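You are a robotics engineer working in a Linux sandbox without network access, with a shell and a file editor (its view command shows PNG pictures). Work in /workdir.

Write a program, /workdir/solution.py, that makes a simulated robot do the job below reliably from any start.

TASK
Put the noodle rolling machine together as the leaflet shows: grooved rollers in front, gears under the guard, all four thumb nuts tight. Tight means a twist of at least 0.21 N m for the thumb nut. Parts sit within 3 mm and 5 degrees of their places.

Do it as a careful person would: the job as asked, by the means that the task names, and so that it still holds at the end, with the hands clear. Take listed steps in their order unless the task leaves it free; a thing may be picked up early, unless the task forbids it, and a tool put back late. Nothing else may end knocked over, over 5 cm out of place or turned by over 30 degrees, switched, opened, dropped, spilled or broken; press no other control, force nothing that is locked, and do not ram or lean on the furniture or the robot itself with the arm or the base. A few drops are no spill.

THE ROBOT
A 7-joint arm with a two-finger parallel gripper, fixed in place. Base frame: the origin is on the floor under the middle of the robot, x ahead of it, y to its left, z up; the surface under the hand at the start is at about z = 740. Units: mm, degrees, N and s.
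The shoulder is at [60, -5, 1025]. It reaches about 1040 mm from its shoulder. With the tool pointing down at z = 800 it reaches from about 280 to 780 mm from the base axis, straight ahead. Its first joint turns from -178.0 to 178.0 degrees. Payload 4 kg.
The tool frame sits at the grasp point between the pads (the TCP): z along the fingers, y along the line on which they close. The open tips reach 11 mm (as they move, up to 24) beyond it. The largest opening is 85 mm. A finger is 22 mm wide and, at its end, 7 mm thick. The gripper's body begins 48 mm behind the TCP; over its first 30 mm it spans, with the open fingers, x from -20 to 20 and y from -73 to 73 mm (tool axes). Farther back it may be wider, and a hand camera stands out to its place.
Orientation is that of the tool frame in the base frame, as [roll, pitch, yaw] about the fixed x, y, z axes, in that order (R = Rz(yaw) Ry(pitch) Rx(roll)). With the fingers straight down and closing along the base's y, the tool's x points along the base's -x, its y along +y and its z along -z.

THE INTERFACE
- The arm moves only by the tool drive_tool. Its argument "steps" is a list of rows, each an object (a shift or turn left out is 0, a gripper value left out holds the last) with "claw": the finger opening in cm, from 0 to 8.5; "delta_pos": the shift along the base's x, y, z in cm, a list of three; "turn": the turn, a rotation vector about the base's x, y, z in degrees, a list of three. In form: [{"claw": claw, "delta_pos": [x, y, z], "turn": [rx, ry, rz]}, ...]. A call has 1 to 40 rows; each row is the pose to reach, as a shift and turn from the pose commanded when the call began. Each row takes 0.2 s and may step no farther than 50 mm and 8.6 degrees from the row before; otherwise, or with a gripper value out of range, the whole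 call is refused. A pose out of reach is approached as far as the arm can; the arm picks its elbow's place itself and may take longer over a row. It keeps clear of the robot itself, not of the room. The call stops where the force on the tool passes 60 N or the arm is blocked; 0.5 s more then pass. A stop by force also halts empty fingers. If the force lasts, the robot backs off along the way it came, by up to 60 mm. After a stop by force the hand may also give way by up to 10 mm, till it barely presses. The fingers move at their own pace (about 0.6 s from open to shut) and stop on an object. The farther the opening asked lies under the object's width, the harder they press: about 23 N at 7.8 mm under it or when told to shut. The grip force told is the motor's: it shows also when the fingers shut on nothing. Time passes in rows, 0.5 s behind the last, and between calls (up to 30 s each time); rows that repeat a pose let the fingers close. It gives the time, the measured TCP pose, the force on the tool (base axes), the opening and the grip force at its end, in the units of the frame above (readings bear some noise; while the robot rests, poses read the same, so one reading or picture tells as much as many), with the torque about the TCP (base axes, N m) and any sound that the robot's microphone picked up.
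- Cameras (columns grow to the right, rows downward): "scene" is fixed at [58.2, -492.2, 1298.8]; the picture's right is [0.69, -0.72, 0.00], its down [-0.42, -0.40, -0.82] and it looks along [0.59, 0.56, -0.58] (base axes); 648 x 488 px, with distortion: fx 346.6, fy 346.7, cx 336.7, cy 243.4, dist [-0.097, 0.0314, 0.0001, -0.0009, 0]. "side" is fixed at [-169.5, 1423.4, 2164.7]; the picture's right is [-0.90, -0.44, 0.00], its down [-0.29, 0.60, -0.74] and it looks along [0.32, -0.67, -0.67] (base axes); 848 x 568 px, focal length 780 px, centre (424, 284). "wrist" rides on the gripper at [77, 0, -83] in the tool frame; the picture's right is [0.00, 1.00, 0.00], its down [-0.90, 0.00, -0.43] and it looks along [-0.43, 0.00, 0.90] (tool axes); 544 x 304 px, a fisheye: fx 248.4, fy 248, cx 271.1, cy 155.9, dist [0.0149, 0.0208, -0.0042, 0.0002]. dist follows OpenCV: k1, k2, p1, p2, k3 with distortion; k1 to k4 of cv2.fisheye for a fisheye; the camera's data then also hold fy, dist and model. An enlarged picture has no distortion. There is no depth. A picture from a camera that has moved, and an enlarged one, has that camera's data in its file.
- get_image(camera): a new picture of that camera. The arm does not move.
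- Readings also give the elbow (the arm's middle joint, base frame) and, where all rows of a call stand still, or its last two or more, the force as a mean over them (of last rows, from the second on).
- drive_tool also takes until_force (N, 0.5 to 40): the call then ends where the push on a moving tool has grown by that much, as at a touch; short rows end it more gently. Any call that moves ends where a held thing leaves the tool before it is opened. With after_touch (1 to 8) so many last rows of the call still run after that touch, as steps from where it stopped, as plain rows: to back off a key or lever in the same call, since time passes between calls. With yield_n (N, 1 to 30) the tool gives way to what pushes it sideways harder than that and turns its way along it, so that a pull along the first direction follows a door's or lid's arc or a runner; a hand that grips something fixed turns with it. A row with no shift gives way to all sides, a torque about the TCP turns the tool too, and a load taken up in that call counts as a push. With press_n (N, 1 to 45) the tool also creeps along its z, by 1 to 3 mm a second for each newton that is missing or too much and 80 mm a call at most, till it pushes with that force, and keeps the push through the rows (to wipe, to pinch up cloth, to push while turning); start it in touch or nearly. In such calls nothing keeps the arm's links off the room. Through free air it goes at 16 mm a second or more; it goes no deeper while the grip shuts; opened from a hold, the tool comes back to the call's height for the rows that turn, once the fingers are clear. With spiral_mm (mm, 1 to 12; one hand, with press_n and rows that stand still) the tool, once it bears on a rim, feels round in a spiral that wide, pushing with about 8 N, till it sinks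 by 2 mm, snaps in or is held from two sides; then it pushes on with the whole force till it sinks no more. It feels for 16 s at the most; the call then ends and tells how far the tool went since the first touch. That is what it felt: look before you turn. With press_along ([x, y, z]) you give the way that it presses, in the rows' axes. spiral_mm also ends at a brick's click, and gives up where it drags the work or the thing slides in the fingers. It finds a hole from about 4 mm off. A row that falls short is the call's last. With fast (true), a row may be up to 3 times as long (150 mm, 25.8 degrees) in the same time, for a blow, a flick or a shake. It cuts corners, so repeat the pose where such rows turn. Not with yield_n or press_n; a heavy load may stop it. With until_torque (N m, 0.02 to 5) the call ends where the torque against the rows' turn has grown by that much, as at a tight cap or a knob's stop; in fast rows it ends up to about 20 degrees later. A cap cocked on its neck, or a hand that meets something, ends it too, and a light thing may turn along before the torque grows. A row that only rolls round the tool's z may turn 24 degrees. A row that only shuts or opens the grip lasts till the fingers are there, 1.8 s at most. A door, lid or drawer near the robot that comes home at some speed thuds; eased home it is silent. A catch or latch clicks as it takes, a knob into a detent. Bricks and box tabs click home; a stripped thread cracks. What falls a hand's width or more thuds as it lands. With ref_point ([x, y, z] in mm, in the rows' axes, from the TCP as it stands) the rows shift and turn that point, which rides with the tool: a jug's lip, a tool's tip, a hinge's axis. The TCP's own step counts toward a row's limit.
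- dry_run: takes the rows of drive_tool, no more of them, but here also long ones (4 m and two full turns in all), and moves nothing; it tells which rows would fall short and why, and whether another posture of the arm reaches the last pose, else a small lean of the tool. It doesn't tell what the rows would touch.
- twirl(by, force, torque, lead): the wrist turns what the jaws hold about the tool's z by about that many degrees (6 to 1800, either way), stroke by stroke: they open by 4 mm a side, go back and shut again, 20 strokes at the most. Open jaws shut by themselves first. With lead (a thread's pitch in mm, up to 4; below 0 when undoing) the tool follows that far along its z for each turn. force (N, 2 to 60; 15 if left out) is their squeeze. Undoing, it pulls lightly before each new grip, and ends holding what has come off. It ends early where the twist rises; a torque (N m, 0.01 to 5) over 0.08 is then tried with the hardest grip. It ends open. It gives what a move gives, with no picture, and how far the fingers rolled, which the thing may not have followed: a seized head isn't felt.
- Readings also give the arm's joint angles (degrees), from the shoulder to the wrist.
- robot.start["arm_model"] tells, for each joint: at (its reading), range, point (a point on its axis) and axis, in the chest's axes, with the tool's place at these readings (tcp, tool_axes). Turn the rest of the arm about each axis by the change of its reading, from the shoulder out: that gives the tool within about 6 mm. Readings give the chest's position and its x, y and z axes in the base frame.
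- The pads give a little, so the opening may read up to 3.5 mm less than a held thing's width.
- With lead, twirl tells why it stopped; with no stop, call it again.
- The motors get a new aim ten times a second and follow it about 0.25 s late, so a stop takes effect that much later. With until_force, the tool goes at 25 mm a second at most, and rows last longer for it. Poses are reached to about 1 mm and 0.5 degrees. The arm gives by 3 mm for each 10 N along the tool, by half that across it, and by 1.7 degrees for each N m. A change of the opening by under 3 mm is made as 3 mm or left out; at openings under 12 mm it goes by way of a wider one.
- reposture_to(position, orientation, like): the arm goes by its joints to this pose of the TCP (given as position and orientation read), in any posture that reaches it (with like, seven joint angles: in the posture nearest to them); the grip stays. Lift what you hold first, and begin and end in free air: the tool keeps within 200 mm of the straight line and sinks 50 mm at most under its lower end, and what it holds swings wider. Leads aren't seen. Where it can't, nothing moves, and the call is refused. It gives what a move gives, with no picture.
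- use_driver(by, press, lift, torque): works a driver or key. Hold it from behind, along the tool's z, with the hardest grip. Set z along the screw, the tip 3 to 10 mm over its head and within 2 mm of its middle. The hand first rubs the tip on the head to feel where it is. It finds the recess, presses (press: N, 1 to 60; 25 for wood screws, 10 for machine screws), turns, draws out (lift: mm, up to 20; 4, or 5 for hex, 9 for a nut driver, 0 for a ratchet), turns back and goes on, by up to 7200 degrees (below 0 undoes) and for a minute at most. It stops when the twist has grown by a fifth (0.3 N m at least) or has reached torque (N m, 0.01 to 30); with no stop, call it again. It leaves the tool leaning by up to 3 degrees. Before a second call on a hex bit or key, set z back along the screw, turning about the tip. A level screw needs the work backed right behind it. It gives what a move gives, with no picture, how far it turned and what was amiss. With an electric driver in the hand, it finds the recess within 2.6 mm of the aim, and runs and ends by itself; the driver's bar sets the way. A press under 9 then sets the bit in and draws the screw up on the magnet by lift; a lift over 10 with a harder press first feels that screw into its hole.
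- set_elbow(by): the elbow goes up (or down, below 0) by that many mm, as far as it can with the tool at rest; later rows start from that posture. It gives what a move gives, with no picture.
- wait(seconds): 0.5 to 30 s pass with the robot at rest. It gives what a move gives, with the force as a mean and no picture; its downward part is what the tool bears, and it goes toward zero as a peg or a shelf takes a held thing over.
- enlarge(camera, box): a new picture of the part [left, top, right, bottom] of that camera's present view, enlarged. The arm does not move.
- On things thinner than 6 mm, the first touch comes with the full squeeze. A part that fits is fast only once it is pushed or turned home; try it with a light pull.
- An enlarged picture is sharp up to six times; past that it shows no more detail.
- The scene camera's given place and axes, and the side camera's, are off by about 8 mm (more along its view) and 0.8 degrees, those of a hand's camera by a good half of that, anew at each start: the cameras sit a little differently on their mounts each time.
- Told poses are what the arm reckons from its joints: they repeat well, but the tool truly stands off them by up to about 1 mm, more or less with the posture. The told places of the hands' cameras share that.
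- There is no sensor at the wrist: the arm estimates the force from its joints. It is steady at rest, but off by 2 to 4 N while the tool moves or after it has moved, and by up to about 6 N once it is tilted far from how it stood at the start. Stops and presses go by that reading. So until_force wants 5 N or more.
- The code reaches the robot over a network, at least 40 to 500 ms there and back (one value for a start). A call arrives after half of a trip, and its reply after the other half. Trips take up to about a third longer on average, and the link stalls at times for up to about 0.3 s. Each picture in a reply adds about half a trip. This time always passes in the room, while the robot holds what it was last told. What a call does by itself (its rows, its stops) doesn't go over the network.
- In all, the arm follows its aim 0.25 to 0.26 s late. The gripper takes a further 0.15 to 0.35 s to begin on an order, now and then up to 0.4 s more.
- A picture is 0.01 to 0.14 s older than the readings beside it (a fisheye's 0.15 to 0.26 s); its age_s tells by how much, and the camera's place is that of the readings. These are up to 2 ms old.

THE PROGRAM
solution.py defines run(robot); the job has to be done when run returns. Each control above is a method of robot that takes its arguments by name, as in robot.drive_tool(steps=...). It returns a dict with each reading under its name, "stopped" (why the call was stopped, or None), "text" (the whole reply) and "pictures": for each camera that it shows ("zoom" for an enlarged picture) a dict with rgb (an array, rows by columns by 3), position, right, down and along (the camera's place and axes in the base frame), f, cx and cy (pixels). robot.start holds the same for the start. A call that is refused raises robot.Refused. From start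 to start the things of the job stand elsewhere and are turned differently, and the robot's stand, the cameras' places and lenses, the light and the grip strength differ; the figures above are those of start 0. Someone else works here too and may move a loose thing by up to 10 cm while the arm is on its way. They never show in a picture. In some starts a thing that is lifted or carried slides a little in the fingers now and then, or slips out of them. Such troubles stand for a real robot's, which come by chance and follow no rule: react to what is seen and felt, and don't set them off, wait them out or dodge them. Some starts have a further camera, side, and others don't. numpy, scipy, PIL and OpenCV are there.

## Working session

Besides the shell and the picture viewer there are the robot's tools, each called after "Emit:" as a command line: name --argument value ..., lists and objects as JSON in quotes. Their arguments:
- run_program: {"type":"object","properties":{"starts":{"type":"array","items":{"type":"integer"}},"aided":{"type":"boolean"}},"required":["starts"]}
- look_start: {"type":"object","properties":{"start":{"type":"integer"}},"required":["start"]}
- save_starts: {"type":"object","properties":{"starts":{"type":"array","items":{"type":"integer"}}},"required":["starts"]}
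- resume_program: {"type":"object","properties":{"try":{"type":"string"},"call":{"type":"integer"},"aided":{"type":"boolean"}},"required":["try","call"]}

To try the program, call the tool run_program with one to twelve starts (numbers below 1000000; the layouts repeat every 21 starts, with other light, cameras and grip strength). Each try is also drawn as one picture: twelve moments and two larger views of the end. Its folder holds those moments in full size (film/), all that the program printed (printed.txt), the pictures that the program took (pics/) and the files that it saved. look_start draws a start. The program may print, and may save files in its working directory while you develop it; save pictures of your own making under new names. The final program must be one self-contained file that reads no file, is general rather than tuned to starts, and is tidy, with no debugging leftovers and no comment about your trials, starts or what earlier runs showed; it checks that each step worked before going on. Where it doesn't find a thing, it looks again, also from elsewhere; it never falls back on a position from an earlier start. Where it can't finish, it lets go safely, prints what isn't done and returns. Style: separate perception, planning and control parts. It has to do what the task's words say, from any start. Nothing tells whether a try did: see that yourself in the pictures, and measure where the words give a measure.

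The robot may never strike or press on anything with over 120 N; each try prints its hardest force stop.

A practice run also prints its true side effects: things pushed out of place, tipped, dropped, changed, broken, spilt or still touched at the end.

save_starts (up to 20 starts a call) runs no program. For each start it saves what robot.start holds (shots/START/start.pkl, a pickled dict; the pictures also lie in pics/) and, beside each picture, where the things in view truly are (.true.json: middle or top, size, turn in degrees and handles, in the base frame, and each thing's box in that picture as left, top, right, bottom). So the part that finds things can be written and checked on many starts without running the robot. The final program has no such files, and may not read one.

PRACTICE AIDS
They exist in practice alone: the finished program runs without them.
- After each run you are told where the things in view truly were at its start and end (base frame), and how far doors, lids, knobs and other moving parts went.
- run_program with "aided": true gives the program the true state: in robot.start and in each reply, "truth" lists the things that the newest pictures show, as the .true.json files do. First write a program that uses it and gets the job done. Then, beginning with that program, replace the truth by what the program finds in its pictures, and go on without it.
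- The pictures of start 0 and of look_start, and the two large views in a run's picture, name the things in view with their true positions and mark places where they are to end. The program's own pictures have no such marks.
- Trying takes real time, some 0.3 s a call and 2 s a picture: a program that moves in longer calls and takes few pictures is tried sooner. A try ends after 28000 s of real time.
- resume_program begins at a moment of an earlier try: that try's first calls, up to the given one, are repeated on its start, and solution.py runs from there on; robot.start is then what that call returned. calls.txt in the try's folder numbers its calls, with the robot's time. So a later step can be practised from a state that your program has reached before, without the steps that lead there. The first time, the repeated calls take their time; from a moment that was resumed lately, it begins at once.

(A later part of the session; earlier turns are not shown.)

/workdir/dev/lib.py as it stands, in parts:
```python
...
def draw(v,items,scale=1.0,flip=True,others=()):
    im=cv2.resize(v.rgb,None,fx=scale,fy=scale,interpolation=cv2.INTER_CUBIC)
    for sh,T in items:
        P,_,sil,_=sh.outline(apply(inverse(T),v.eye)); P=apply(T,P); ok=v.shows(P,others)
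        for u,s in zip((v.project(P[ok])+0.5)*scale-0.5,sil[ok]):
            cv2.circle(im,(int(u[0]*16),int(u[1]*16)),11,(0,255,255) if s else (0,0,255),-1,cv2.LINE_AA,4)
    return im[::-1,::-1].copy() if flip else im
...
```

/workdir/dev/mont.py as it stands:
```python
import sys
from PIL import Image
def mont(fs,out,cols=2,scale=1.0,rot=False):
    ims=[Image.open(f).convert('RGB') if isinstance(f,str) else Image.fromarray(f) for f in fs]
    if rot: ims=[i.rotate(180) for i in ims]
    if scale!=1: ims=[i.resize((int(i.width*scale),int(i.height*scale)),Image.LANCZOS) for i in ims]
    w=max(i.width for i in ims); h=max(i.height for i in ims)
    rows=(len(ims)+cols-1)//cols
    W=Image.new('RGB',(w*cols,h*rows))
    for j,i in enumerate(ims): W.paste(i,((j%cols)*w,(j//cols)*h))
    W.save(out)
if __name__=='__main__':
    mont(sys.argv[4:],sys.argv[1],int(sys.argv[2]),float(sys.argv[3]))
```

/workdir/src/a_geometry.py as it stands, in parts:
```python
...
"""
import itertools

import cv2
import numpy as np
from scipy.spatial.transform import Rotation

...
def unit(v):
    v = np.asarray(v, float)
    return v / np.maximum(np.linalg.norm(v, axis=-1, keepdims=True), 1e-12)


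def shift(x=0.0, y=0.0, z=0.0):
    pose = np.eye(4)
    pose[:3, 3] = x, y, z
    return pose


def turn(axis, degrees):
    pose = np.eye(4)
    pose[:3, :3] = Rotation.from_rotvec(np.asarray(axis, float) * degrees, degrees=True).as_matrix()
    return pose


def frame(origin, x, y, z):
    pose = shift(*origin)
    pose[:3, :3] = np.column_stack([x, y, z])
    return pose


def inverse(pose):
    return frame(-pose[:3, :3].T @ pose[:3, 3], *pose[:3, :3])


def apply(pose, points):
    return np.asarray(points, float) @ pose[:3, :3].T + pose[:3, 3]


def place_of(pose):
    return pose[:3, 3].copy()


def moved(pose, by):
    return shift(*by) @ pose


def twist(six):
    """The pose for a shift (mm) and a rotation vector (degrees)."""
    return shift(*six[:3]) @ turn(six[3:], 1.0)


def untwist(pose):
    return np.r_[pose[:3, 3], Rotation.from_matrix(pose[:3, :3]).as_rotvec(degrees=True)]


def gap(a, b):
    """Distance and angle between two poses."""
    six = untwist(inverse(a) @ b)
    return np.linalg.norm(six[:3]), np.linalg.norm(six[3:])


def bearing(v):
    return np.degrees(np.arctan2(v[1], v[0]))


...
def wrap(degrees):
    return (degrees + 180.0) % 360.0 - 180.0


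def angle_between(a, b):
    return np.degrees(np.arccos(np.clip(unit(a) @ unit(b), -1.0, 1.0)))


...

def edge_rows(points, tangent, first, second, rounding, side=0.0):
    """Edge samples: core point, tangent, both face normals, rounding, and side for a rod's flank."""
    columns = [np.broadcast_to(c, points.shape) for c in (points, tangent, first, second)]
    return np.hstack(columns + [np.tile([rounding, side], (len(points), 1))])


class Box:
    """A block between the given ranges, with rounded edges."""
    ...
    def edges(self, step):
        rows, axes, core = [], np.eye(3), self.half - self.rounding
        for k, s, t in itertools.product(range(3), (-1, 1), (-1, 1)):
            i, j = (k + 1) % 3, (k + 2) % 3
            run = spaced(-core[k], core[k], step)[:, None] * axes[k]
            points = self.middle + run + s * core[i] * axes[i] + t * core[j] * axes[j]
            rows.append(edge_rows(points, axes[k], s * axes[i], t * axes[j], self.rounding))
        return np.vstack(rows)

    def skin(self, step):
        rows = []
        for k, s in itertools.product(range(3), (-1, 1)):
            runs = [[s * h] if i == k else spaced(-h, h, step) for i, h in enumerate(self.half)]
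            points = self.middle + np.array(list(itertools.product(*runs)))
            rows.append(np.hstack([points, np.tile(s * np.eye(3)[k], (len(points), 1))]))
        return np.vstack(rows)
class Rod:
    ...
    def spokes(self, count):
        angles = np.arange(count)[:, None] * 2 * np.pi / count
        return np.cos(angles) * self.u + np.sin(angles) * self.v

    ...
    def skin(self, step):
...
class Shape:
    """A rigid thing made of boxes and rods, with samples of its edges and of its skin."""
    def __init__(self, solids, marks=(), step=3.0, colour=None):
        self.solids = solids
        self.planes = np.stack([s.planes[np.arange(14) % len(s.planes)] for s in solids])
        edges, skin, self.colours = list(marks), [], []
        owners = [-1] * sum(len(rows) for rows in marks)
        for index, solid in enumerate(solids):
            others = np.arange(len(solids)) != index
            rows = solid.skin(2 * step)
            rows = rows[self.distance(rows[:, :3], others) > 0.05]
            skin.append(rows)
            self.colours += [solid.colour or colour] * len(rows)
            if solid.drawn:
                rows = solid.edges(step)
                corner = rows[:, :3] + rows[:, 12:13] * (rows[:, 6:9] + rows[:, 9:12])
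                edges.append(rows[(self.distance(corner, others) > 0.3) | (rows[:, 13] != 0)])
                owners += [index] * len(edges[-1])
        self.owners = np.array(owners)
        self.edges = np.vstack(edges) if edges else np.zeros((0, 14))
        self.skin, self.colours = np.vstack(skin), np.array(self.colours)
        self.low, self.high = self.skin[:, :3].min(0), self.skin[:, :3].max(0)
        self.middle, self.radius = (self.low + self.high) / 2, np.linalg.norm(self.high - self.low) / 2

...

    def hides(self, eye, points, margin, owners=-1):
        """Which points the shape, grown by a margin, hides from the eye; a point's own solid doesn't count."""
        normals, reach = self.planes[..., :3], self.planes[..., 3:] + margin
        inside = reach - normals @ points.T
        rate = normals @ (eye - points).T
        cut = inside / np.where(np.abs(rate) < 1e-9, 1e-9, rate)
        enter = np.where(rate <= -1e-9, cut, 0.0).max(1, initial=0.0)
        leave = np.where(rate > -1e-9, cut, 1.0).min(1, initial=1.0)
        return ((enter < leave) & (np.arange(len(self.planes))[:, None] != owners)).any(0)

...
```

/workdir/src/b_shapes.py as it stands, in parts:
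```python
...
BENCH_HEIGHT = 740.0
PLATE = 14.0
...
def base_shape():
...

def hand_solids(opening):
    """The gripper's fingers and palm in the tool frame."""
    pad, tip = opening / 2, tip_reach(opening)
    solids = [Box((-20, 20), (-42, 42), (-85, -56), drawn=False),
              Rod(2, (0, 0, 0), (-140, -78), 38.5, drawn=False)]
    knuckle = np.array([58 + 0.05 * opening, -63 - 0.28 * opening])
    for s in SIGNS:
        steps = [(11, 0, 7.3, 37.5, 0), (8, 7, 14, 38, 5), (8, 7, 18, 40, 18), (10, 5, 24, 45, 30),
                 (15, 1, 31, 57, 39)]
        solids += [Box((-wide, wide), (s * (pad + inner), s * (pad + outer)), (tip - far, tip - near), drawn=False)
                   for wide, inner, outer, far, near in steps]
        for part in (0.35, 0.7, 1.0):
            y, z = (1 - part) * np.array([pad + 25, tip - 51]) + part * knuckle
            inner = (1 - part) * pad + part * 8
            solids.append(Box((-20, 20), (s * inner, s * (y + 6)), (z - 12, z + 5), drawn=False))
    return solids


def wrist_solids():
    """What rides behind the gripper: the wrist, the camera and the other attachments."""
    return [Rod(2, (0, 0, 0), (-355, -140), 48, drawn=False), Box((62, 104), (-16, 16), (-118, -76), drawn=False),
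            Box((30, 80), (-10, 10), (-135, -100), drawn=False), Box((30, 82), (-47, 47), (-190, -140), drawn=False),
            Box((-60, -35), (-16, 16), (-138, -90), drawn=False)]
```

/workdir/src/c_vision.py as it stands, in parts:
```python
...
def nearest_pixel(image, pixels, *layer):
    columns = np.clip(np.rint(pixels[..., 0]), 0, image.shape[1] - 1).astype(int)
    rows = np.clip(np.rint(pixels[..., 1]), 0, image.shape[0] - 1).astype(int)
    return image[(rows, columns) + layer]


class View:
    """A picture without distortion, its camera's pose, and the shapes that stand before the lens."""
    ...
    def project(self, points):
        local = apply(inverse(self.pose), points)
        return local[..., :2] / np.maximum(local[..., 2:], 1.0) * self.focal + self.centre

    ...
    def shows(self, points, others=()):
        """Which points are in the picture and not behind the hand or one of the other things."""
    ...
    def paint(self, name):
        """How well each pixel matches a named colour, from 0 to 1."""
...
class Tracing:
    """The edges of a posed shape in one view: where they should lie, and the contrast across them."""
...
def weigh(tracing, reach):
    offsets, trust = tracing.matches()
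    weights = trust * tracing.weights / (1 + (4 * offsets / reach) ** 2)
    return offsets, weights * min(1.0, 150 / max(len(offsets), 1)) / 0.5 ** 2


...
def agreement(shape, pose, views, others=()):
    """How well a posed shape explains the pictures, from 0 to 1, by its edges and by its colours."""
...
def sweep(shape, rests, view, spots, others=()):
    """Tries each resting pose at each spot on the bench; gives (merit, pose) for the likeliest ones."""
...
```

```bash
cd /workdir; python - <<'E'
import re
p='src/a_geometry.py'; s=open(p).read()
s=s.replace('''import itertools

import cv2
import numpy as np
''','''import functools
import itertools
from dataclasses import dataclass

import cv2
import numpy as np
from scipy.optimize import least_squares
''')
s=s.replace('''def edge_rows(''','''def spanning(low, high, step):
    """Values from one end of a range to the other, a step apart at most."""
    return np.linspace(low, high, int(np.ceil(abs(high - low) / step)) + 1)


def edge_rows(''')
s=s.replace('''        return np.vstack(rows)


class Rod:''','''        return np.vstack(rows)

    def wire(self, step):
        runs = ([spanning(-h, h, step) if i == k else (-h, h) for i, h in enumerate(self.half)] for k in range(3))
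        return self.middle + np.unique([point for run in runs for point in itertools.product(*run)], axis=0)


class Rod:''')
s=s.replace('''        return np.vstack(rows)


def bore(''','''        return np.vstack(rows)

    def wire(self, step):
        ring = self.foot + self.radius * self.spokes(max(2, int(np.pi * self.radius / step / 2)) * 4)
        return np.vstack([ring + level * self.axis for level in spanning(*self.span, 1.5 * step)])


def bore(''')
s=s.replace('''        self.low, self.high = self.skin[:, :3].min(0), self.skin[:, :3].max(0)
''','''        self.wire, self.sketch = (np.vstack([solid.wire(k * step) for solid in solids]) for k in (2, 8))
        self.low, self.high = self.wire.min(0), self.wire.max(0)
''')
s=s.replace('''    def hides(self''','''    def nearest(self, points, enough):
        """The least distance of the points, up to what is enough."""
        near = ((points > self.low - enough) & (points < self.high + enough)).all(1)
        return self.distance(points[near]).min(initial=enough)

    def hides(self''')
s+='''

def clearance(shape, pose, others, enough):
    """The room between a posed shape and the other (shape, pose) pairs, up to what is enough."""
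    for other, there in others:
        between = inverse(there) @ pose
        middle = apply(between, shape.middle)
        if np.linalg.norm(middle - np.clip(middle, other.low, other.high)) < shape.radius + enough:
            enough = other.nearest(apply(between, shape.wire), enough)
            enough = shape.nearest(apply(inverse(between), other.wire), enough)
    return enough
'''
open(p,'w').write(s)
p='src/b_shapes.py'; s=open(p).read()
s=s.replace('''def hand_solids(opening):
    """The gripper's fingers and palm in the tool frame."""
''','''@functools.lru_cache(maxsize=None)
def hand_shape(opening):
    """The gripper's fingers and palm in the tool frame."""
''').replace('''    return solids


def wrist_solids():
    """What rides behind the gripper: the wrist, the camera and the other attachments."""
    return [Rod(2, (0, 0, 0), (-355, -140), 48, drawn=False), Box((62, 104), (-16, 16), (-118, -76), drawn=False),
            Box((30, 80), (-10, 10), (-135, -100), drawn=False), Box((30, 82), (-47, 47), (-190, -140), drawn=False),
            Box((-60, -35), (-16, 16), (-138, -90), drawn=False)]
''','''    return Shape(solids, step=4.0)


def wrist_shape():
    """What rides behind the gripper: the wrist, the camera and the other attachments."""
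    boxes = [((62, 104), (-16, 16), (-118, -76)), ((30, 80), (-10, 10), (-135, -100)),
             ((30, 82), (-47, 47), (-190, -140)), ((-60, -35), (-16, 16), (-138, -90))]
    return Shape([Rod(2, (0, 0, 0), (-355, -140), 48, drawn=False)] + [Box(*box, drawn=False) for box in boxes], step=7.0)


def block_of_room(x, y, z):
    return Shape([Box(x, y, z, drawn=False)], step=200.0)


BASE, WRIST = base_shape(), wrist_shape()
BENCH = block_of_room((-1500, 1500), (-1500, 1500), (-100, 0))
WALL = block_of_room((0, 500), (-1500, 1500), (-100, 1500))
''')
open(p,'w').write(s)
E
cat > src/e_reach.py <<'E'


# ======================================================================================
# Planning: reach, paths and viewpoints
# ======================================================================================

SHOULDER = np.array([60.0, 0.0, 1025.0])
UPPER_ARM, FOREARM, WRIST_TO_TCP = 420.8, 314.4, 309.5
OUTWARD = frame((0, 0, 0), X, -Y, -Z)
ROBOT_STAND = (block_of_room((-200, 130), (-75, 75), (0, 1110)), np.eye(4))


class Posture:
    """How the arm, elbow up, reaches a tool pose."""

    def __init__(self, tool):
        along = tool[:3, 2]
        self.wrist = place_of(tool) - WRIST_TO_TCP * along
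        self.stretch = np.linalg.norm(self.wrist - SHOULDER)
        line = unit(self.wrist - SHOULDER)
        hinge = unit(np.cross(Z, line))
        part = min((UPPER_ARM ** 2 - FOREARM ** 2 + self.stretch ** 2) / (2 * self.stretch), UPPER_ARM)
        self.elbow = SHOULDER + part * line + np.sqrt(UPPER_ARM ** 2 - part ** 2) * np.cross(line, hinge)
        forearm = unit(self.wrist - self.elbow)
        bend_axis = unit(np.cross(forearm, along))
        self.bend, self.swing = angle_between(forearm, along), angle_between(hinge, bend_axis)
        self.roll = np.degrees(np.arctan2(-bend_axis @ tool[:3, 0], -bend_axis @ tool[:3, 1]))
        self.radius = np.linalg.norm((self.wrist - SHOULDER)[:2])

    def strain(self):
        """0 for an easy pose, 1 at the limit of a joint or of the reach."""
        limits = [(self.stretch, 660, 722), (self.radius, 230, 150), (self.stretch, 330, 265), (self.bend, 100, 114),
                  (self.bend, 35, 15), (self.swing, 70, 125), (abs(self.roll), 120, 165)]
        return max(0.0, *((value - easy) / (limit - easy) for value, easy, limit in limits))

    def links(self):
        """Points on the middle lines of the upper arm and the forearm."""
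        return np.vstack([np.linspace(self.elbow, end, 6) for end in (self.wrist, (self.elbow + SHOULDER) / 2)])


def stance_of(tool, roll=None):
    """A pose as azimuth, radius, height, two leans and a twist that is unwound as the last joint is."""
    offset = place_of(tool) - SHOULDER
    local = turn(Z, -bearing(offset)) @ tool
    lean = unit(np.cross(local[:3, 2], Z)) * angle_between(-Z, local[:3, 2])
    roll = Posture(tool).roll if roll is None else roll
    spin = roll + wrap(bearing((turn(lean, -1.0) @ local)[:3, 0]) - roll)
    return np.array([bearing(offset), np.hypot(*offset[:2]), tool[2, 3], lean[0], lean[1], spin])


def pose_of(stance):
    azimuth, radius, height, *lean, spin = stance
    return (shift(*SHOULDER[:2]) @ turn(Z, azimuth) @ shift(radius, 0, height)
            @ turn([*lean, 0], 1.0) @ turn(Z, spin) @ OUTWARD)


def stride(a, b):
    """Roughly how far the hand travels between two stances."""
    change = np.abs(b - a)
    return max(np.linalg.norm([np.radians(change[0]) * max(a[1], b[1]), change[1], change[2]]),
               3.0 * (np.linalg.norm(change[3:5]) + abs(b[5] + b[0] - a[5] - a[0])))


def path_through(stances):
    legs = [np.linspace(a, b, int(stride(a, b) / 22) + 2)[1:] for a, b in zip(stances, stances[1:])]
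    return [pose_of(stance) for stance in np.vstack([stances[0]] + legs)]


def open_room(poses, cloud, obstacles, enough):
    """The least room, roughly, that a cloud of points in the tool frame and the arm keep over the poses."""
    points = np.vstack([apply(pose, cloud) for pose in poses])
    links = np.vstack([Posture(pose).links() for pose in poses])
    for shape, there in obstacles:
        enough = shape.nearest(apply(inverse(there), points), enough)
        if shape is not ROBOT_STAND[0]:
            enough = shape.nearest(apply(inverse(there), links), enough + 55) - 55
    return enough


def hand_cloud(opening):
    return np.vstack([hand_shape(round(opening)).sketch, WRIST.sketch])


def plan_path(start, roll, goal, cloud, obstacles):
    """The shortest of some ways up, across and down that keeps clear of the obstacles."""
    first, last = stance_of(start, roll), stance_of(goal)
    wanted = min(open_room([pose], cloud, obstacles, 30.0) for pose in (start, goal)) - 2
    allowed = max(722, Posture(start).stretch + 1)
    routes = []
    for lift, radius in itertools.product((-300, -40, 0, 40, 90, 150, 230, 320), (1000, 650, 520, 400)):
        height = max(first[2], last[2]) + lift
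        for early in (True, False):
            ends = []
            for stance in (first, last):
                above, aside = stance.copy(), stance.copy()
                above[2] = aside[2] = max(height, stance[2])
                aside[1] = min(radius, stance[1])
                if not early:
                    above[2] = min(above[2], stance[2] + 30)
                ends.append([stance, above, aside])
            routes.append(np.array(ends[0] + ends[1][::-1]))
    routes = np.unique(routes, axis=0)
    best = (-np.inf, None)
    for route in sorted(routes, key=lambda stances: sum(map(stride, stances, stances[1:]))):
        poses = path_through(route)
        if all(250 < Posture(pose).stretch < allowed for pose in poses):
            room = open_room(poses, cloud, obstacles, 30.0)
            if room >= wanted:
                return poses
            best = max(best, (room, poses), key=lambda item: item[0])
    return best[1] if best[0] > min(wanted - 3, 8) else None


def viewpoint(mount, point, distance, side, slant, aim):
    """The tool pose whose camera looks at a point from a side (a bearing), slanted from the vertical.

    The line of sight makes the angle aim with the fingers.
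    """
    tool = turn(Z, side) @ turn(Y, slant - aim) @ OUTWARD
    eye = point + distance * (turn(Z, side) @ turn(Y, slant))[:3, 2]
    return moved(tool, eye - apply(tool, place_of(mount)))


def best_viewpoint(mount, point, options, cloud, obstacles):
    """The cheapest reachable and clear one of (cost, distance, side, slant, aim)."""
    tools = [(cost, viewpoint(mount, point, *option)) for cost, *option in options]
    rated = [(cost + Posture(tool).strain(), tool) for cost, tool in tools if Posture(tool).strain() < 0.95]
    for _, tool in sorted(rated, key=lambda item: item[0]):
        if open_room([tool], cloud, obstacles, 25.0) >= 25.0:
            return tool
    return None
E
cat > src/g_arm.py <<'E'


# ======================================================================================
# Control: the arm and its cameras
# ======================================================================================

class Setback(Exception):
    """A step didn't go as planned; the job looks again and tries anew."""


def straight(start, goal, step=10.0):
    """Poses on the straight way between two poses."""
    rotation = untwist(goal @ inverse(start))[3:]
    count = int(max(gap(start, goal)[0], 3 * np.linalg.norm(rotation)) / step) + 2
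    return [between_poses(start, goal, part) for part in np.linspace(0, 1, count)]


def between_poses(a, b, part):
    pose = turn(untwist(b @ inverse(a))[3:], part) @ a
    pose[:3, 3] = a[:3, 3] + part * (b[:3, 3] - a[:3, 3])
    return pose


def paced(poses, speed):
    """One pose for each row along a path, starting and ending gently; the speed is in mm a row."""
    steps = [max(distance / speed, angle / min(8.0, speed / 2)) for distance, angle in map(gap, poses, poses[1:])]
    run = np.r_[0.0, np.cumsum(steps)]
    ramp = max(1.0, speed / 12)
    for count in itertools.count(1):
        shares = np.minimum(1.0, np.minimum(np.arange(1, count + 1), np.arange(count, 0, -1)) / ramp)
        if shares.sum() >= run[-1]:
            break
    places = np.interp(np.cumsum(shares) * run[-1] / shares.sum(), run + 1e-9 * np.arange(len(run)), np.arange(len(run)))
    legs = np.minimum(places.astype(int), len(poses) - 2)
    return [between_poses(poses[leg], poses[leg + 1], place - leg) for leg, place in zip(legs, places)]


class Arm:
    """Moves the tool to poses in the base frame."""

    def __init__(self, robot):
        self.robot, self.reply = robot, robot.start

    @property
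    def tool(self):
        pose = shift(*self.reply["position"])
        pose[:3, :3] = Rotation.from_euler("xyz", self.reply["orientation"], degrees=True).as_matrix()
        return pose

    @property
    def opening(self):
        return float(np.clip(self.reply["gripper_width"], 0, 85))

    @property
    def roll(self):
        return self.reply["joint angles"][6]

    @property
    def force(self):
        return np.array(self.reply["force"])

    def drive(self, poses, opening=None, **options):
        """Runs one row for each pose; tells whether all were run."""
        before = self.tool
        for first in range(0, len(poses), 40):
            rows = [{"delta_pos": list((place_of(pose) - place_of(before)) / 10),
                     "turn": list(untwist(pose @ inverse(before))[3:])} for pose in poses[first:first + 40]]
            if opening is not None:
                rows[0]["claw"] = float(np.clip(opening, 0, 85)) / 10
            self.reply = self.robot.drive_tool(steps=rows, **options)
            if self.reply["stopped"]:
                return False
            before = poses[first + len(rows) - 1]
        return True

    def follow(self, path, speed=44.0, **options):
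        return self.drive(paced(path, speed) + [path[-1]] * 2, **options)

    def line(self, goal, speed=30.0, **options):
        return self.follow(straight(self.tool, goal), speed, **options)

    def settle(self, goal):
        """Corrects what is left between the tool and a pose nearby."""
        for _ in range(3):
            distance, angle = gap(self.tool, goal)
            if distance > 0.2 or angle > 0.12:
                self.line(goal, 8.0)

    def set_opening(self, opening):
        self.drive([self.tool] * 3, opening)


class HandCamera:
    """Takes enlarged pictures with the camera on the wrist."""

    def __init__(self, arm):
        self.arm, self.lens = arm, arm.reply["pictures"]["wrist"]
        self.mount, self.gain = inverse(arm.tool) @ camera_pose(self.lens), 1.0

    def pixel(self, direction):
        matrix = np.array([[self.lens["f"], 0, self.lens["cx"]], [0, self.lens["fy"], self.lens["cy"]], [0, 0, 1]])
        flat = np.array([[direction[:2] / max(direction[2], 1e-3)]])
        return cv2.fisheye.distortPoints(flat, matrix, np.array(self.lens["dist"], float))[0, 0]

    def picture(self, point, radius):
        """A view of what lies within a radius of a point."""
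        tool = self.arm.tool
        direction = apply(inverse(tool @ self.mount), point)
        half = max(self.lens["f"] * np.arctan2(radius, np.linalg.norm(direction)), 24)
        size = np.array(self.lens["rgb"].shape[1::-1])
        middle = np.clip(self.pixel(direction), 20, size - 20)
        box = np.r_[np.maximum(middle - half, 0), np.minimum(middle + half, size)]
        zoom = self.arm.robot.enlarge(camera="wrist", box=[int(edge) for edge in box])["pictures"]["zoom"]
        return View(zoom["rgb"], zoom["f"], (zoom["cx"], zoom["cy"]), tool @ self.mount,
                    [(hand_shape(round(self.arm.opening)), tool)], self.gain)
E
cat > src/d_finding.py <<'E'


def camera_pose(picture):
    pose = frame(picture["position"], picture["right"], picture["down"], picture["along"])
    pose[:3, :3] = Rotation.from_matrix(pose[:3, :3]).as_matrix()
    return pose


def fixed_view(picture):
    """The view of one of the cameras in the room."""
    matrix = np.array([[picture["f"], 0, picture["cx"]], [0, picture["f"], picture["cy"]], [0, 0, 1]])
    rgb = cv2.undistort(picture["rgb"], matrix, np.array(picture.get("dist", np.zeros(5)), float))
    return View(rgb, picture["f"], (picture["cx"], picture["cy"]), camera_pose(picture))


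def grid(pose, x, y, step):
    """Points of a level grid in a frame, at the height of that frame."""
    flat = np.mgrid[x[0]:x[1]:step, y[0]:y[1]:step].reshape(2, -1).T
    return apply(pose, np.column_stack([flat, np.zeros(len(flat))]))


def find_base(view):
    """The machine's frame as a far view shows it, or None."""
    spots = grid(shift(z=BENCH_HEIGHT), (-300, 1000), (-900, 900), 7)
    pixels = view.project(spots + PLATE * Z)
    red = cv2.erode(view.paint("red"), np.ones((9, 9)))
    spots = spots[(nearest_pixel(red, pixels) > 0.5) & view.shows(spots)]
    found = sweep(BASE, [turn(Z, yaw) @ shift(z=PLATE) for yaw in range(-90, 90, 5)], view, spots) if len(spots) else []
    if found:
        pose = fit(BASE, found[0][1], [view], found[0][1], (6, 6, 6, 0.7, 0.7, 3))
        if agreement(BASE, pose, [view]) > 0.55:
            return pose
    return None


def bench_gain(views, machine):
    """The gain for each colour that gives the bench round the base its standard colour."""
    spots = grid(machine @ shift(z=-PLATE), (-200, 150), (-260, 260), 6)
    colours = [nearest_pixel(view.rgb, view.project(spots[view.shows(spots, [(BASE, machine)])])) for view in views]
    return BENCH_COLOUR / np.median(np.vstack(colours), axis=0)


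def calibrate(views, machine):
    """The machine's frame and the correction of the hand camera's pose that make views of the base agree."""
    sightings = []
    for view in views:
        seen = fit(BASE, machine, [view], machine, (6, 6, 6, 0.6, 0.6, 1.0))
        seen = fit(BASE, seen, [view], seen, (3, 3, 3, 0.6, 0.6, 0.6), rough=False)
        if agreement(BASE, seen, [view]) > 0.5:
            tracing = Tracing(BASE, seen, view, (), 2.5)
            slopes, weights = tracing.slopes(seen), weigh(tracing, 2.5)[1]
            doubt = np.linalg.inv((slopes.T * weights) @ slopes) + np.diag([0.15, 0.15, 0.15, 0.05, 0.05, 0.05]) ** 2
            sightings.append((view.pose, seen, np.linalg.cholesky(np.linalg.inv(doubt)).T))

    def mismatch(change):
        pose, correction = machine @ twist(change[:6]), twist(change[6:])
        errors = [root @ untwist(inverse(seen) @ camera @ inverse(correction) @ inverse(camera) @ pose)
                  for camera, seen, root in sightings]
        return np.concatenate(errors + [change[6:] / [4, 4, 4, 0.7, 0.7, 0.7], pose[:2, 2] / 0.003,
                                        [(pose[2, 3] - BENCH_HEIGHT - PLATE) / 1.0]])

    if len(sightings) < 4:
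        return None
    solution = least_squares(mismatch, np.zeros(12), loss="soft_l1", f_scale=1.5)
    print('calib', len(sightings), len(views), np.round(solution.x, 2), 'rms', np.sqrt(np.mean(solution.fun ** 2)).round(2))  # DEV
    return machine @ twist(solution.x[:6]), twist(solution.x[6:])
E
cat > dev/build.py <<'E'
import glob,sys,re
final='final' in sys.argv
parts=[open(f).read() for f in sorted(glob.glob('/workdir/src/[a-y]_*.py'))]
extra=[a for a in sys.argv[1:] if a.endswith('.py')]
s=''.join(parts)+''.join('\n\n'+open(e).read() for e in extra)
if final: s=''.join(l for l in s.splitlines(True) if not l.rstrip().endswith('# DEV'))
open('/workdir/solution.py','w').write(s); compile(s,'solution.py','exec'); print(len(s.splitlines()),'lines')
E
cat > dev/x_survey.py <<'E'
import pickle
def run(robot):
    np.set_printoptions(precision=2,suppress=True,linewidth=200)
    arm=Arm(robot); cam=HandCamera(arm)
    M=find_base(fixed_view(robot.start['pictures']['scene']))
    obs=[(BENCH,shift(z=740)),(BASE,M),(WALL,M@shift(340,0,0)),(block_of_room((140,400),(-280,280),(0,300)),M),(block_of_room((-300,400),(-700,700),(0,100)),M),ROBOT_STAND]
    cloud=hand_cloud(85)
    def go(T):
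        P=plan_path(arm.tool,arm.roll,T,cloud,obs)
        if P is None: print('no path'); return False
        ok=arm.follow(P); p=Posture(T)
        print(ok,'%.1f'%arm.reply['time_s'],len(P),untwist(inverse(T)@arm.tool),arm.reply['joint angles'],'est %.0f %.0f %.0f'%(p.swing,p.bend,p.roll),np.array(arm.reply['elbow'])-p.elbow,arm.force)
        return ok
    views=[]; c=apply(M,(0,-10,40)); az=bearing(c-SHOULDER)
    L=[(135,45,330),(100,10,260),(60,45,380),(20,20,300),(-20,0,380),(-60,40,280),(-100,15,400),(-135,45,320)]
    for side,slant,d in L[::int(np.sign(arm.roll))]:
        T=best_viewpoint(cam.mount,c,[(abs(ds)/20+abs(dd)/60+abs(da)/20,d+dd,az+side+da,slant+ds,25) for ds in (0,-10,-20,-30) for dd in (0,50,100) for da in (-15,0,15)],cloud,obs)
        if T is not None and go(T): views.append(cam.picture(c,165))
    cam.gain=bench_gain(views,M)
    for v in views: v.gain=cam.gain
    M0=M; M,corr=calibrate(views,M); cam.mount=cam.mount@corr
    print('gain',cam.gain,'M',untwist(M))
    for v in views: v.pose=v.pose@corr
    n=len(views)
    for x,y in ((-80,-450),(230,-450),(230,-150),(-80,-150),(-80,150),(230,150),(230,450),(-80,450)):
        c=apply(M,(x,y,-14)); az=bearing(c-SHOULDER)
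        T=best_viewpoint(cam.mount,c,[(abs(sl)/10+abs(da)/40,540,az+da,sl,18) for sl in range(-40,31,5) for da in (-60,-30,0,30,60)],cloud,obs)
        if T is not None and go(T): views.append(cam.picture(c,275))
    pickle.dump(dict(M=M,mount=cam.mount,gain=cam.gain,n=n,views=[(v.rgb,v.focal,v.centre,v.pose,v.screens[0][1]) for v in views]),open('survey.pkl','wb'))
E
python dev/build.py dev/x_survey.py; cd dev; python -c "
from lib import *
for i in range(0,20,3):
    s=pickle.load(open(f'../shots/{i}/start.pkl','rb'))
    class R: start=s
    a=Arm(R); p=Posture(a.tool); print(s['joint angles'],p.swing,p.bend,p.roll,stance_of(a.tool,a.roll),gap(pose_of(stance_of(a.tool)),a.tool))
print(len(hand_cloud(85)),len(hand_shape(85).wire),len(WRIST.wire),len(BASE.wire))
t=time.time();P=plan_path(a.tool,a.roll,pose_of([-40,700,800,0,-20,-30]),hand_cloud(85),[(BENCH,shift(z=740)),(BASE,shift(500,0,754))]);print(len(P),time.time()-t,len(paced(P,44)))
"
```

```text
956 lines
[-2.8, 22.1, -37.0, 68.0, 13.1, 93.8, 148.8] 0.03463473218165551 92.5108973056325 -159.7577812015722 [  20.22  446.73 1129.3    -0.03   -0.09  159.78] (np.float64(5.684341886080802e-14), np.float64(1.9976368494174118e-13))
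[14.8, 1.3, -12.5, 89.5, 0.3, 89.1, 152.8] 0.0 89.11839444777672 -152.90195978868945 [  27.3   321.62 1131.4    -0.      0.    152.9 ] (np.float64(0.0), np.float64(9.208575163545302e-15))
[-83.5, 19.5, 0.7, 81.3, -0.3, 79.2, -95.8] 0.0 79.18680840764401 96.25169170283418 [ -83.85  449.79 1053.      0.      0.    -96.25] (np.float64(5.859285502108464e-14), np.float64(3.774979235905673e-14))
[16.0, 13.5, 37.9, 86.8, -8.3, 82.5, -157.8] 0.022661262654677317 81.74010016147508 167.03727936387918 [ -12.94  401.4  1082.      0.02   -0.1  -167.06] (np.float64(1.4210854715202004e-14), np.float64(1.998743591890741e-13))
[-11.3, 11.9, 19.9, 76.0, -4.0, 92.8, -149.4] 0.0 92.6683876096932 153.7609980544385 [ -26.24  400.8  1141.9     0.      0.   -153.76] (np.float64(2.3437142008433856e-13), np.float64(2.2576779784111403e-14))
[60.1, 12.4, -2.5, 93.2, 0.6, 74.4, 117.3] 0.0 74.33510691320724 -117.66813769273406 [  62.33  392.59 1041.7    -0.      0.    117.67] (np.float64(2.842170943040401e-14), np.float64(8.683195087633157e-15))
[-23.9, 19.8, -61.2, 83.4, 17.3, 86.9, 143.2] 0.0947879522712847 84.35526162365827 -160.60109679396902 [  19.31  391.22 1097.8    -0.09    0.03  160.69] (np.float64(8.038873388460929e-14), np.float64(1.9877243214639901e-13))
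304 912 392 1044
44 0.017968416213989258 34
```

```bash
cd /workdir; sed -i 's/np.arctan2(-bend_axis @ tool\[:3, 0\], -bend_axis/np.arctan2(bend_axis @ tool[:3, 0], -bend_axis/' src/e_reach.py; python dev/build.py dev/x_survey.py
```

```text
956 lines
```

Emit:
run_program --starts '[0,2]' --aided true

```text
start 0: the program ran to its end; ended at 51 s after 32 calls; force stops 0; side effects: none; picture: runs/008_start0/film.png
truly, at the start (base frame, mm): side frame middle [635.0, -28.0, 787.0], turned -11.0 degrees; clamp bar middle [347.0, 63.0, 746.0], turned -21.0 degrees; side frame middle [646.0, -184.0, 787.0], turned 87.0 degrees; clamp bar middle [461.0, -146.0, 746.0], turned 86.0 degrees; grooved roller middle [346.0, 389.0, 764.0], turned -107.0 degrees; grooved roller middle [405.0, 370.0, 764.0], turned -107.0 degrees; smooth roller middle [464.0, 352.0, 764.0], turned -107.0 degrees; drive roller middle [528.0, 348.0, 764.0], turned -107.0 degrees; bearing block middle [373.0, -408.0, 751.0], turned 129.0 degrees; bearing block middle [464.0, -305.0, 751.0], turned -123.0 degrees; bearing block middle [314.0, -76.0, 751.0], turned -69.0 degrees; bearing block middle [598.0, -304.0, 751.0], turned -157.0 degrees; gear guard middle [566.0, -238.0, 786.0], turned -90.0 degrees; feed table middle [747.0, 487.0, 771.0], turned -39.0 degrees; hand wheel middle [852.0, 386.0, 782.0], turned -55.0 degrees; thumb nut middle [314.0, -213.0, 747.0], turned -48.0 degrees
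truly, at the end (base frame, mm): side frame middle [635.0, -28.0, 787.0], turned -11.0 degrees; clamp bar middle [347.0, 63.0, 746.0], turned -21.0 degrees; side frame middle [646.0, -184.0, 787.0], turned 87.0 degrees; clamp bar middle [461.0, -146.0, 746.0], turned 86.0 degrees; grooved roller middle [346.0, 389.0, 764.0], turned -107.0 degrees; grooved roller middle [405.0, 370.0, 764.0], turned -107.0 degrees; smooth roller middle [464.0, 352.0, 764.0], turned -107.0 degrees; drive roller middle [528.0, 348.0, 764.0], turned -107.0 degrees; bearing block middle [373.0, -408.0, 751.0], turned 129.0 degrees; bearing block middle [464.0, -305.0, 751.0], turned -123.0 degrees; bearing block middle [314.0, -76.0, 751.0], turned -69.0 degrees; bearing block middle [598.0, -304.0, 751.0], turned -157.0 degrees; gear guard middle [566.0, -238.0, 786.0], turned -90.0 degrees; feed table middle [747.0, 487.0, 771.0], turned -39.0 degrees; hand wheel middle [852.0, 386.0, 782.0], turned -55.0 degrees; thumb nut middle [314.0, -213.0, 747.0], turned -48.0 degrees
True 3.6 14 [-0.1  -0.08  0.04 -0.07  0.4  -0.2 ] [29.6, 11.7, -16.6, 115.6, 28.8, 52.3, 85.3] est 25 51 88 [ 18.22 -19.28  -1.26] [-0.5 -0.2  0.1]
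True 6.6 15 [-0.23 -0.08 -0.5  -0.05 -0.4   0.18] [-5.2, 29.9, -12.8, 91.3, -8.4, 64.1, 111.2] est 15 65 118 [  2.03 -36.15  -2.28] [-1.6 -0.4 -1. ]
True 9.6 14 [ 0.51 -0.14  0.09 -0.   -0.   -0.02] [30.7, 37.2, 2.3, 59.5, 5.6, 90.6, 44.4] est 7 91 43 [ 1.46 -0.63 -0.5 ] [ 0.  -1.2 -2. ]
True 12.5 14 [-0.58  0.37 -0.09  0.   -0.   -0.02] [16.2, 14.7, 8.9, 106.2, -12.1, 46.2, 33.0] est 8 46 29 [-1.88  7.43 -0.62] [-0.1 -0.5  0.1]
True 15.4 13 [-0.06 -0.43  0.07  0.11 -0.   -0.01] [35.8, 1.2, 12.2, 110.5, 16.3, 47.5, -39.1] est 17 48 -40 [ 1.56 -2.7  -0.74] [-0.4  1.8 -1.3]
True 18.4 14 [ 0.46 -0.52  0.45 -0.01  0.1   0.08] [28.5, 25.5, 22.0, 94.0, -5.9, 59.3, -52.3] est 5 59 -62 [-7.37 40.85 -3.07] [ 0.1  0.9 -1.7]
True 21.2 12 [ 0.04  0.33 -0.38  0.    0.   -0.02] [37.1, 21.5, 33.7, 79.5, -1.7, 82.7, -91.5] est 10 83 -103 [-10.65  53.03  -5.09] [ 0.2  1.1 -1.2]
True 24.2 14 [ 0.3  -0.18 -0.08  0.16  0.    0.17] [14.9, 13.0, 37.6, 117.7, -35.0, 53.8, -78.5] est 26 49 -89 [14.12 42.92 -2.76] [ 0.1 -0.2  0.6]
calib 6 8 [ -0.2  -15.36  17.76   0.5   -0.36   0.03 -11.53   2.45  -2.34  -0.54   0.18  -0.08] rms 1.37
gain [1.34 1.52 1.6 ] M [500.06 100.05 753.86  -0.03   0.1    0.12]
True 29.6 25 [-0.54 -0.33 -0.43 -0.33 -0.3  -0.22] [-9.4, 7.5, 43.5, 79.1, -7.4, 77.8, 8.3] est 1 77 2 [22.38 18.6  -1.79] [ 0.  -0.5 -1.6]
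True 32.5 17 [-0.06 -0.03  0.6   0.26  0.4   0.08] [-8.9, 26.7, 37.2, 61.5, -23.1, 68.8, 14.6] est 1 67 1 [32.51 49.97 -7.22] [-0.7  1.4 -0.6]
True 35.5 17 [ 0.42  0.06 -0.21  0.01 -0.2  -0.02] [12.2, 23.2, 31.3, 61.3, -16.3, 76.0, 11.3] est 1 74 1 [ 9.96 44.16 -5.46] [-1.8  1.2 -0.7]
True 38.5 18 [-0.21  0.11  0.58 -0.12 -0.    0.08] [24.1, -14.7, 24.1, 96.9, 8.6, 78.7, -8.2] est 1 78 3 [ -4.67 -64.51  -3.3 ] [-1.8 -0.4 -1.4]
True 41.8 19 [-0.28  0.1   0.   -0.03 -0.1   0.08] [39.7, -2.3, 6.9, 87.9, -0.4, 76.5, 2.0] est 1 76 2 [ 4.07 -6.57 -0.41] [-1.   0.5  0. ]
True 44.7 18 [-0.06 -0.47 -0.23 -0.13 -0.1  -0.18] [26.9, 29.0, 16.4, 50.2, -10.4, 78.8, 6.5] est 0 78 1 [-6.05 20.85 -1.27] [-1.1  0.2  0.5]
True 47.8 17 [ 0.36  0.58  0.04  0.13 -0.   -0.04] [42.3, 33.0, 9.4, 51.7, -8.1, 62.8, 5.2] est 1 62 1 [-6.07  9.12 -0.88] [-2.  -0.5 -0.6]
True 50.5 16 [-0.71 -0.46 -0.18 -0.05  0.1   0.15] [58.3, 30.1, 6.4, 45.1, -4.3, 86.9, 3.0] est 0 87 1 [-4.26  1.39 -0.04] [-0.5  0.9 -0.6]

start 2: the program ran to its end; ended at 52 s after 32 calls; force stops 0; side effects: none; picture: runs/008_start2/film.png
truly, at the start (base frame, mm): side frame middle [677.0, -87.0, 787.0], turned -91.0 degrees; clamp bar middle [450.0, -25.0, 746.0], turned -2.0 degrees; side frame middle [668.0, -142.0, 787.0], turned -92.0 degrees; clamp bar middle [529.0, -106.0, 746.0], turned -155.0 degrees; grooved roller middle [429.0, 464.0, 764.0], turned -87.0 degrees; grooved roller middle [491.0, 467.0, 764.0], turned -87.0 degrees; smooth roller middle [553.0, 470.0, 764.0], turned -87.0 degrees; drive roller middle [614.0, 488.0, 764.0], turned -87.0 degrees; bearing block middle [441.0, -165.0, 751.0], turned -87.0 degrees; bearing block middle [472.0, 134.0, 751.0], turned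 -20.0 degrees; bearing block middle [772.0, -229.0, 751.0], turned -52.0 degrees; bearing block middle [738.0, 70.0, 751.0], turned -87.0 degrees; gear guard middle [615.0, -295.0, 786.0], turned 109.0 degrees; feed table middle [867.0, 519.0, 771.0], turned 6.0 degrees; hand wheel middle [767.0, 453.0, 754.0], turned -86.0 degrees; thumb nut middle [445.0, -225.0, 747.0], turned -120.0 degrees
truly, at the end (base frame, mm): side frame middle [677.0, -87.0, 787.0], turned -91.0 degrees; clamp bar middle [450.0, -25.0, 746.0], turned -2.0 degrees; side frame middle [668.0, -142.0, 787.0], turned -92.0 degrees; clamp bar middle [529.0, -106.0, 746.0], turned -155.0 degrees; grooved roller middle [429.0, 464.0, 764.0], turned -87.0 degrees; grooved roller middle [491.0, 467.0, 764.0], turned -87.0 degrees; smooth roller middle [553.0, 470.0, 764.0], turned -87.0 degrees; drive roller middle [614.0, 488.0, 764.0], turned -87.0 degrees; bearing block middle [441.0, -165.0, 751.0], turned -87.0 degrees; bearing block middle [472.0, 134.0, 751.0], turned -20.0 degrees; bearing block middle [772.0, -229.0, 751.0], turned -52.0 degrees; bearing block middle [738.0, 70.0, 751.0], turned -87.0 degrees; gear guard middle [615.0, -295.0, 786.0], turned 109.0 degrees; feed table middle [867.0, 519.0, 771.0], turned 6.0 degrees; hand wheel middle [767.0, 453.0, 754.0], turned -86.0 degrees; thumb nut middle [445.0, -225.0, 747.0], turned -120.0 degrees
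3 20 [-0.44  0.09 -0.2   0.22  0.2   0.05] [-2.6, 21.3, 7.6, 100.2, -26.5, 54.1, -96.1] est 23 53 -99 [-0.02 10.02  0.63] [-0.4 -0.3 -0.4]
True 7.2 14 [-0.4   0.35  0.27 -0.14 -0.1   0.24] [19.5, 35.1, 8.7, 52.4, 4.9, 94.3, -97.7] est 10 94 -101 [-1.63 10.35 -1.55] [-1.   0.  -0.9]
True 9.9 12 [-0.11 -0.07  0.13 -0.17  0.   -0.35] [12.6, 37.2, -3.6, 69.7, 7.0, 70.9, -62.6] est 5 71 -61 [  4.29 -14.11  -1.2 ] [-1.   0.7 -0.1]
True 12.8 14 [ 0.59  0.7   0.02  0.24 -0.1   0.13] [13.7, 14.6, -10.9, 92.7, 18.3, 52.1, -37.9] est 15 51 -35 [  8.94 -19.55  -1.2 ] [-1.4  1.4 -1.1]
True 15.7 14 [-0.86 -0.23  0.16 -0.3   0.1   0.05] [4.2, 38.6, -21.2, 66.3, 12.7, 72.3, 10.7] est 2 72 20 [ 15.93 -52.56  -5.5 ] [-2.1  0.1 -1.8]
True 18.4 12 [ 0.25  0.47 -0.64  0.4  -0.1  -0.25] [12.5, 45.8, -27.7, 40.7, 19.4, 96.9, 44.6] est 0 94 53 [ 27.93 -46.71 -13.41] [-1.2  0.8 -1.1]
True 21.3 13 [ 0.23  0.23  0.97 -0.31 -0.    0.05] [-14.4, 48.2, -44.6, 66.7, 17.1, 76.6, 91.0] est 15 77 113 [  24.14 -113.1   -33.31] [ 0.   0.6 -0.2]
True 24.2 15 [-0.2  -0.67 -0.43 -0.12 -0.1  -0.05] [8.3, 26.6, -43.0, 98.9, 42.7, 63.6, 81.6] est 23 54 99 [ 67.65 -72.33 -15.86] [-1.1  0.5 -1.1]
calib 8 8 [ 3.5   0.76  7.74  0.68 -0.33 -0.46  1.74  1.95  2.06 -0.4  -0.03  0.09] rms 1.91
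gain [1.27 1.3  1.26] M [598.55 150.4  754.7    0.12   0.18  -0.2 ]
True 32.0 33 [-0.52 -0.46  0.16  0.21  0.3   0.26] [-34.5, 12.6, -1.7, 70.5, 0.2, 78.5, -0.5] est 0 79 -0 [-5.48 -4.96 -0.23] [-0.4  1.3 -0.7]
True 34.7 15 [ 0.17 -0.05 -0.17 -0.05 -0.2  -0.08] [-25.4, 26.3, -7.3, 62.1, 4.8, 58.9, -2.8] est 0 58 -0 [ -5.33 -18.71  -1.64] [-2.1  0.5 -1.5]
True 37.6 17 [-0.04  0.33  0.34  0.27  0.    0.06] [-6.6, 27.6, -12.5, 55.9, 7.5, 69.1, -4.1] est 0 69 -0 [  1.99 -28.72  -2.61] [-2.   0.8 -0.4]
True 40.5 16 [ 0.06 -0.19 -0.13 -0.17  0.3  -0.1 ] [-11.9, 0.7, -12.5, 84.1, 0.5, 76.9, -0.4] est 0 77 -0 [-1.55 -6.04  0.32] [-1.   1.1 -0.8]
True 43.6 19 [ 0.22  0.4  -0.35 -0.07 -0.2   0.22] [12.3, 15.8, -30.6, 68.1, 10.4, 80.5, -7.8] est 0 79 -0 [ 30.62 -35.43  -4.57] [-1.5  0.3 -1.3]
True 46.2 15 [ 0.39  0.06 -0.04  0.03  0.1  -0.35] [8.9, 28.0, -23.3, 61.4, 15.8, 59.8, -8.9] est 0 59 -0 [ 21.38 -44.01  -5.67] [-1.5  0.  -0.6]
True 49.0 16 [-0.47 -0.41 -0.06 -0.07 -0.3   0.08] [25.5, 34.9, -25.1, 62.6, 23.9, 43.4, -14.5] est 0 41 -0 [ 40.19 -42.59  -8.02] [-1.2  0.5 -2.5]
True 51.6 16 [ 0.3   0.64 -0.18 -0.12  0.2   0.04] [36.7, 27.8, -30.8, 58.1, 19.3, 69.5, -10.9] est 0 68 -0 [ 51.13 -31.02  -7.9 ] [-0.8  0.4 -2. ]
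```

```bash
cd /workdir/dev; cat >> lib.py <<'E'
def load_survey(path):
    d=pickle.load(open(path,'rb'))
    d['views']=[View(rgb,f,c,pose,[(hand_shape(85),tool)],d['gain']) for rgb,f,c,pose,tool in d['views']]
    return d
E
cat > t2.py <<'E'
from lib import *
ims=[]
for r in ('008_start0','008_start2'):
    d=load_survey(f'../runs/{r}/survey.pkl'); M=d['M']
    for v in d['views'][:8]:
        T=fit(BASE,M,[v],M,(6,6,6,.6,.6,1)); T=fit(BASE,T,[v],T,(3,3,3,.6,.6,.6),rough=False)
        print(untwist(inverse(M)@T),'%.2f'%agreement(BASE,T,[v]))
        if r[-1]=='0': ims.append(draw(v,[(BASE,T)]))
mont(ims,'../pics/a.png',4,0.8)
E
python t2.py
```

```text
[0.   0.26 0.06 0.03 0.09 0.03] 0.93
[-0.3   0.05  0.08  0.04  0.07 -0.05] 0.93
[ 0.07 -0.14  0.14 -0.01 -0.05 -0.01] 0.96
[-0.05 -0.05  0.37 -0.    0.06  0.  ] 0.94
[-0.24  0.2   0.39 -0.01  0.04  0.01] 0.92
[-0.25  0.03  0.1   0.03 -0.01 -0.04] 0.95
[ 0.02  0.11  0.44  0.04 -0.07 -0.01] 0.92
[-0.15 -0.24 -0.25 -0.   -0.15 -0.01] 0.84
[ 1.02  0.57 -0.53  0.14 -0.07  0.03] 0.85
[-0.2   0.66  0.27  0.06 -0.03  0.04] 0.93
[ 0.2  -0.18  0.27 -0.07 -0.08 -0.14] 0.92
[-0.08 -0.36 -0.23  0.04 -0.02 -0.08] 0.93
[ 0.15 -0.03  0.29 -0.04 -0.06  0.03] 0.96
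[-0.21 -0.   -0.15 -0.24  0.01  0.04] 0.96
[0.14 0.14 0.12 0.06 0.1  0.03] 0.93
[-0.57 -0.89 -1.02  0.04  0.2  -0.01] 0.98
```

View /workdir/pics/a.png

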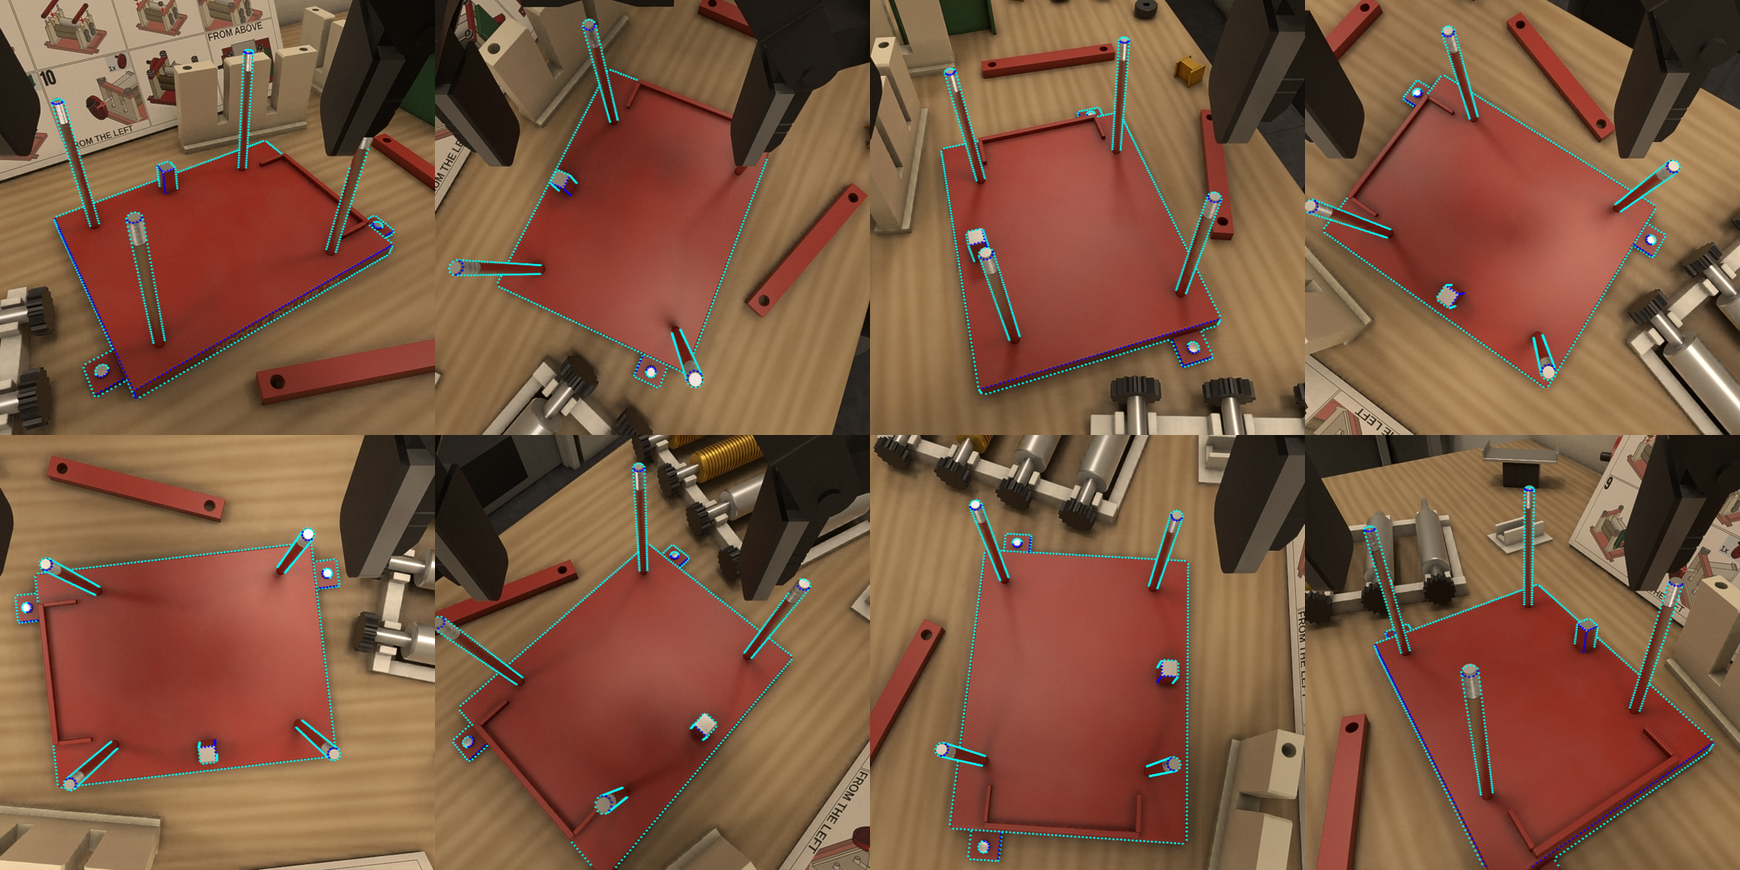

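```bash
cd /workdir/dev; cat > t2.py <<'E'
from lib import *
ims=[]
for r in ('008_start0','008_start2'):
    d=load_survey(f'../runs/{r}/survey.pkl'); M=d['M']
    ims+=[v.rgb[::-1,::-1] for v in d['views'][8:]]
mont(ims,'../pics/a.png',4,0.75)
E
python t2.py
```

```text
(no output)
```

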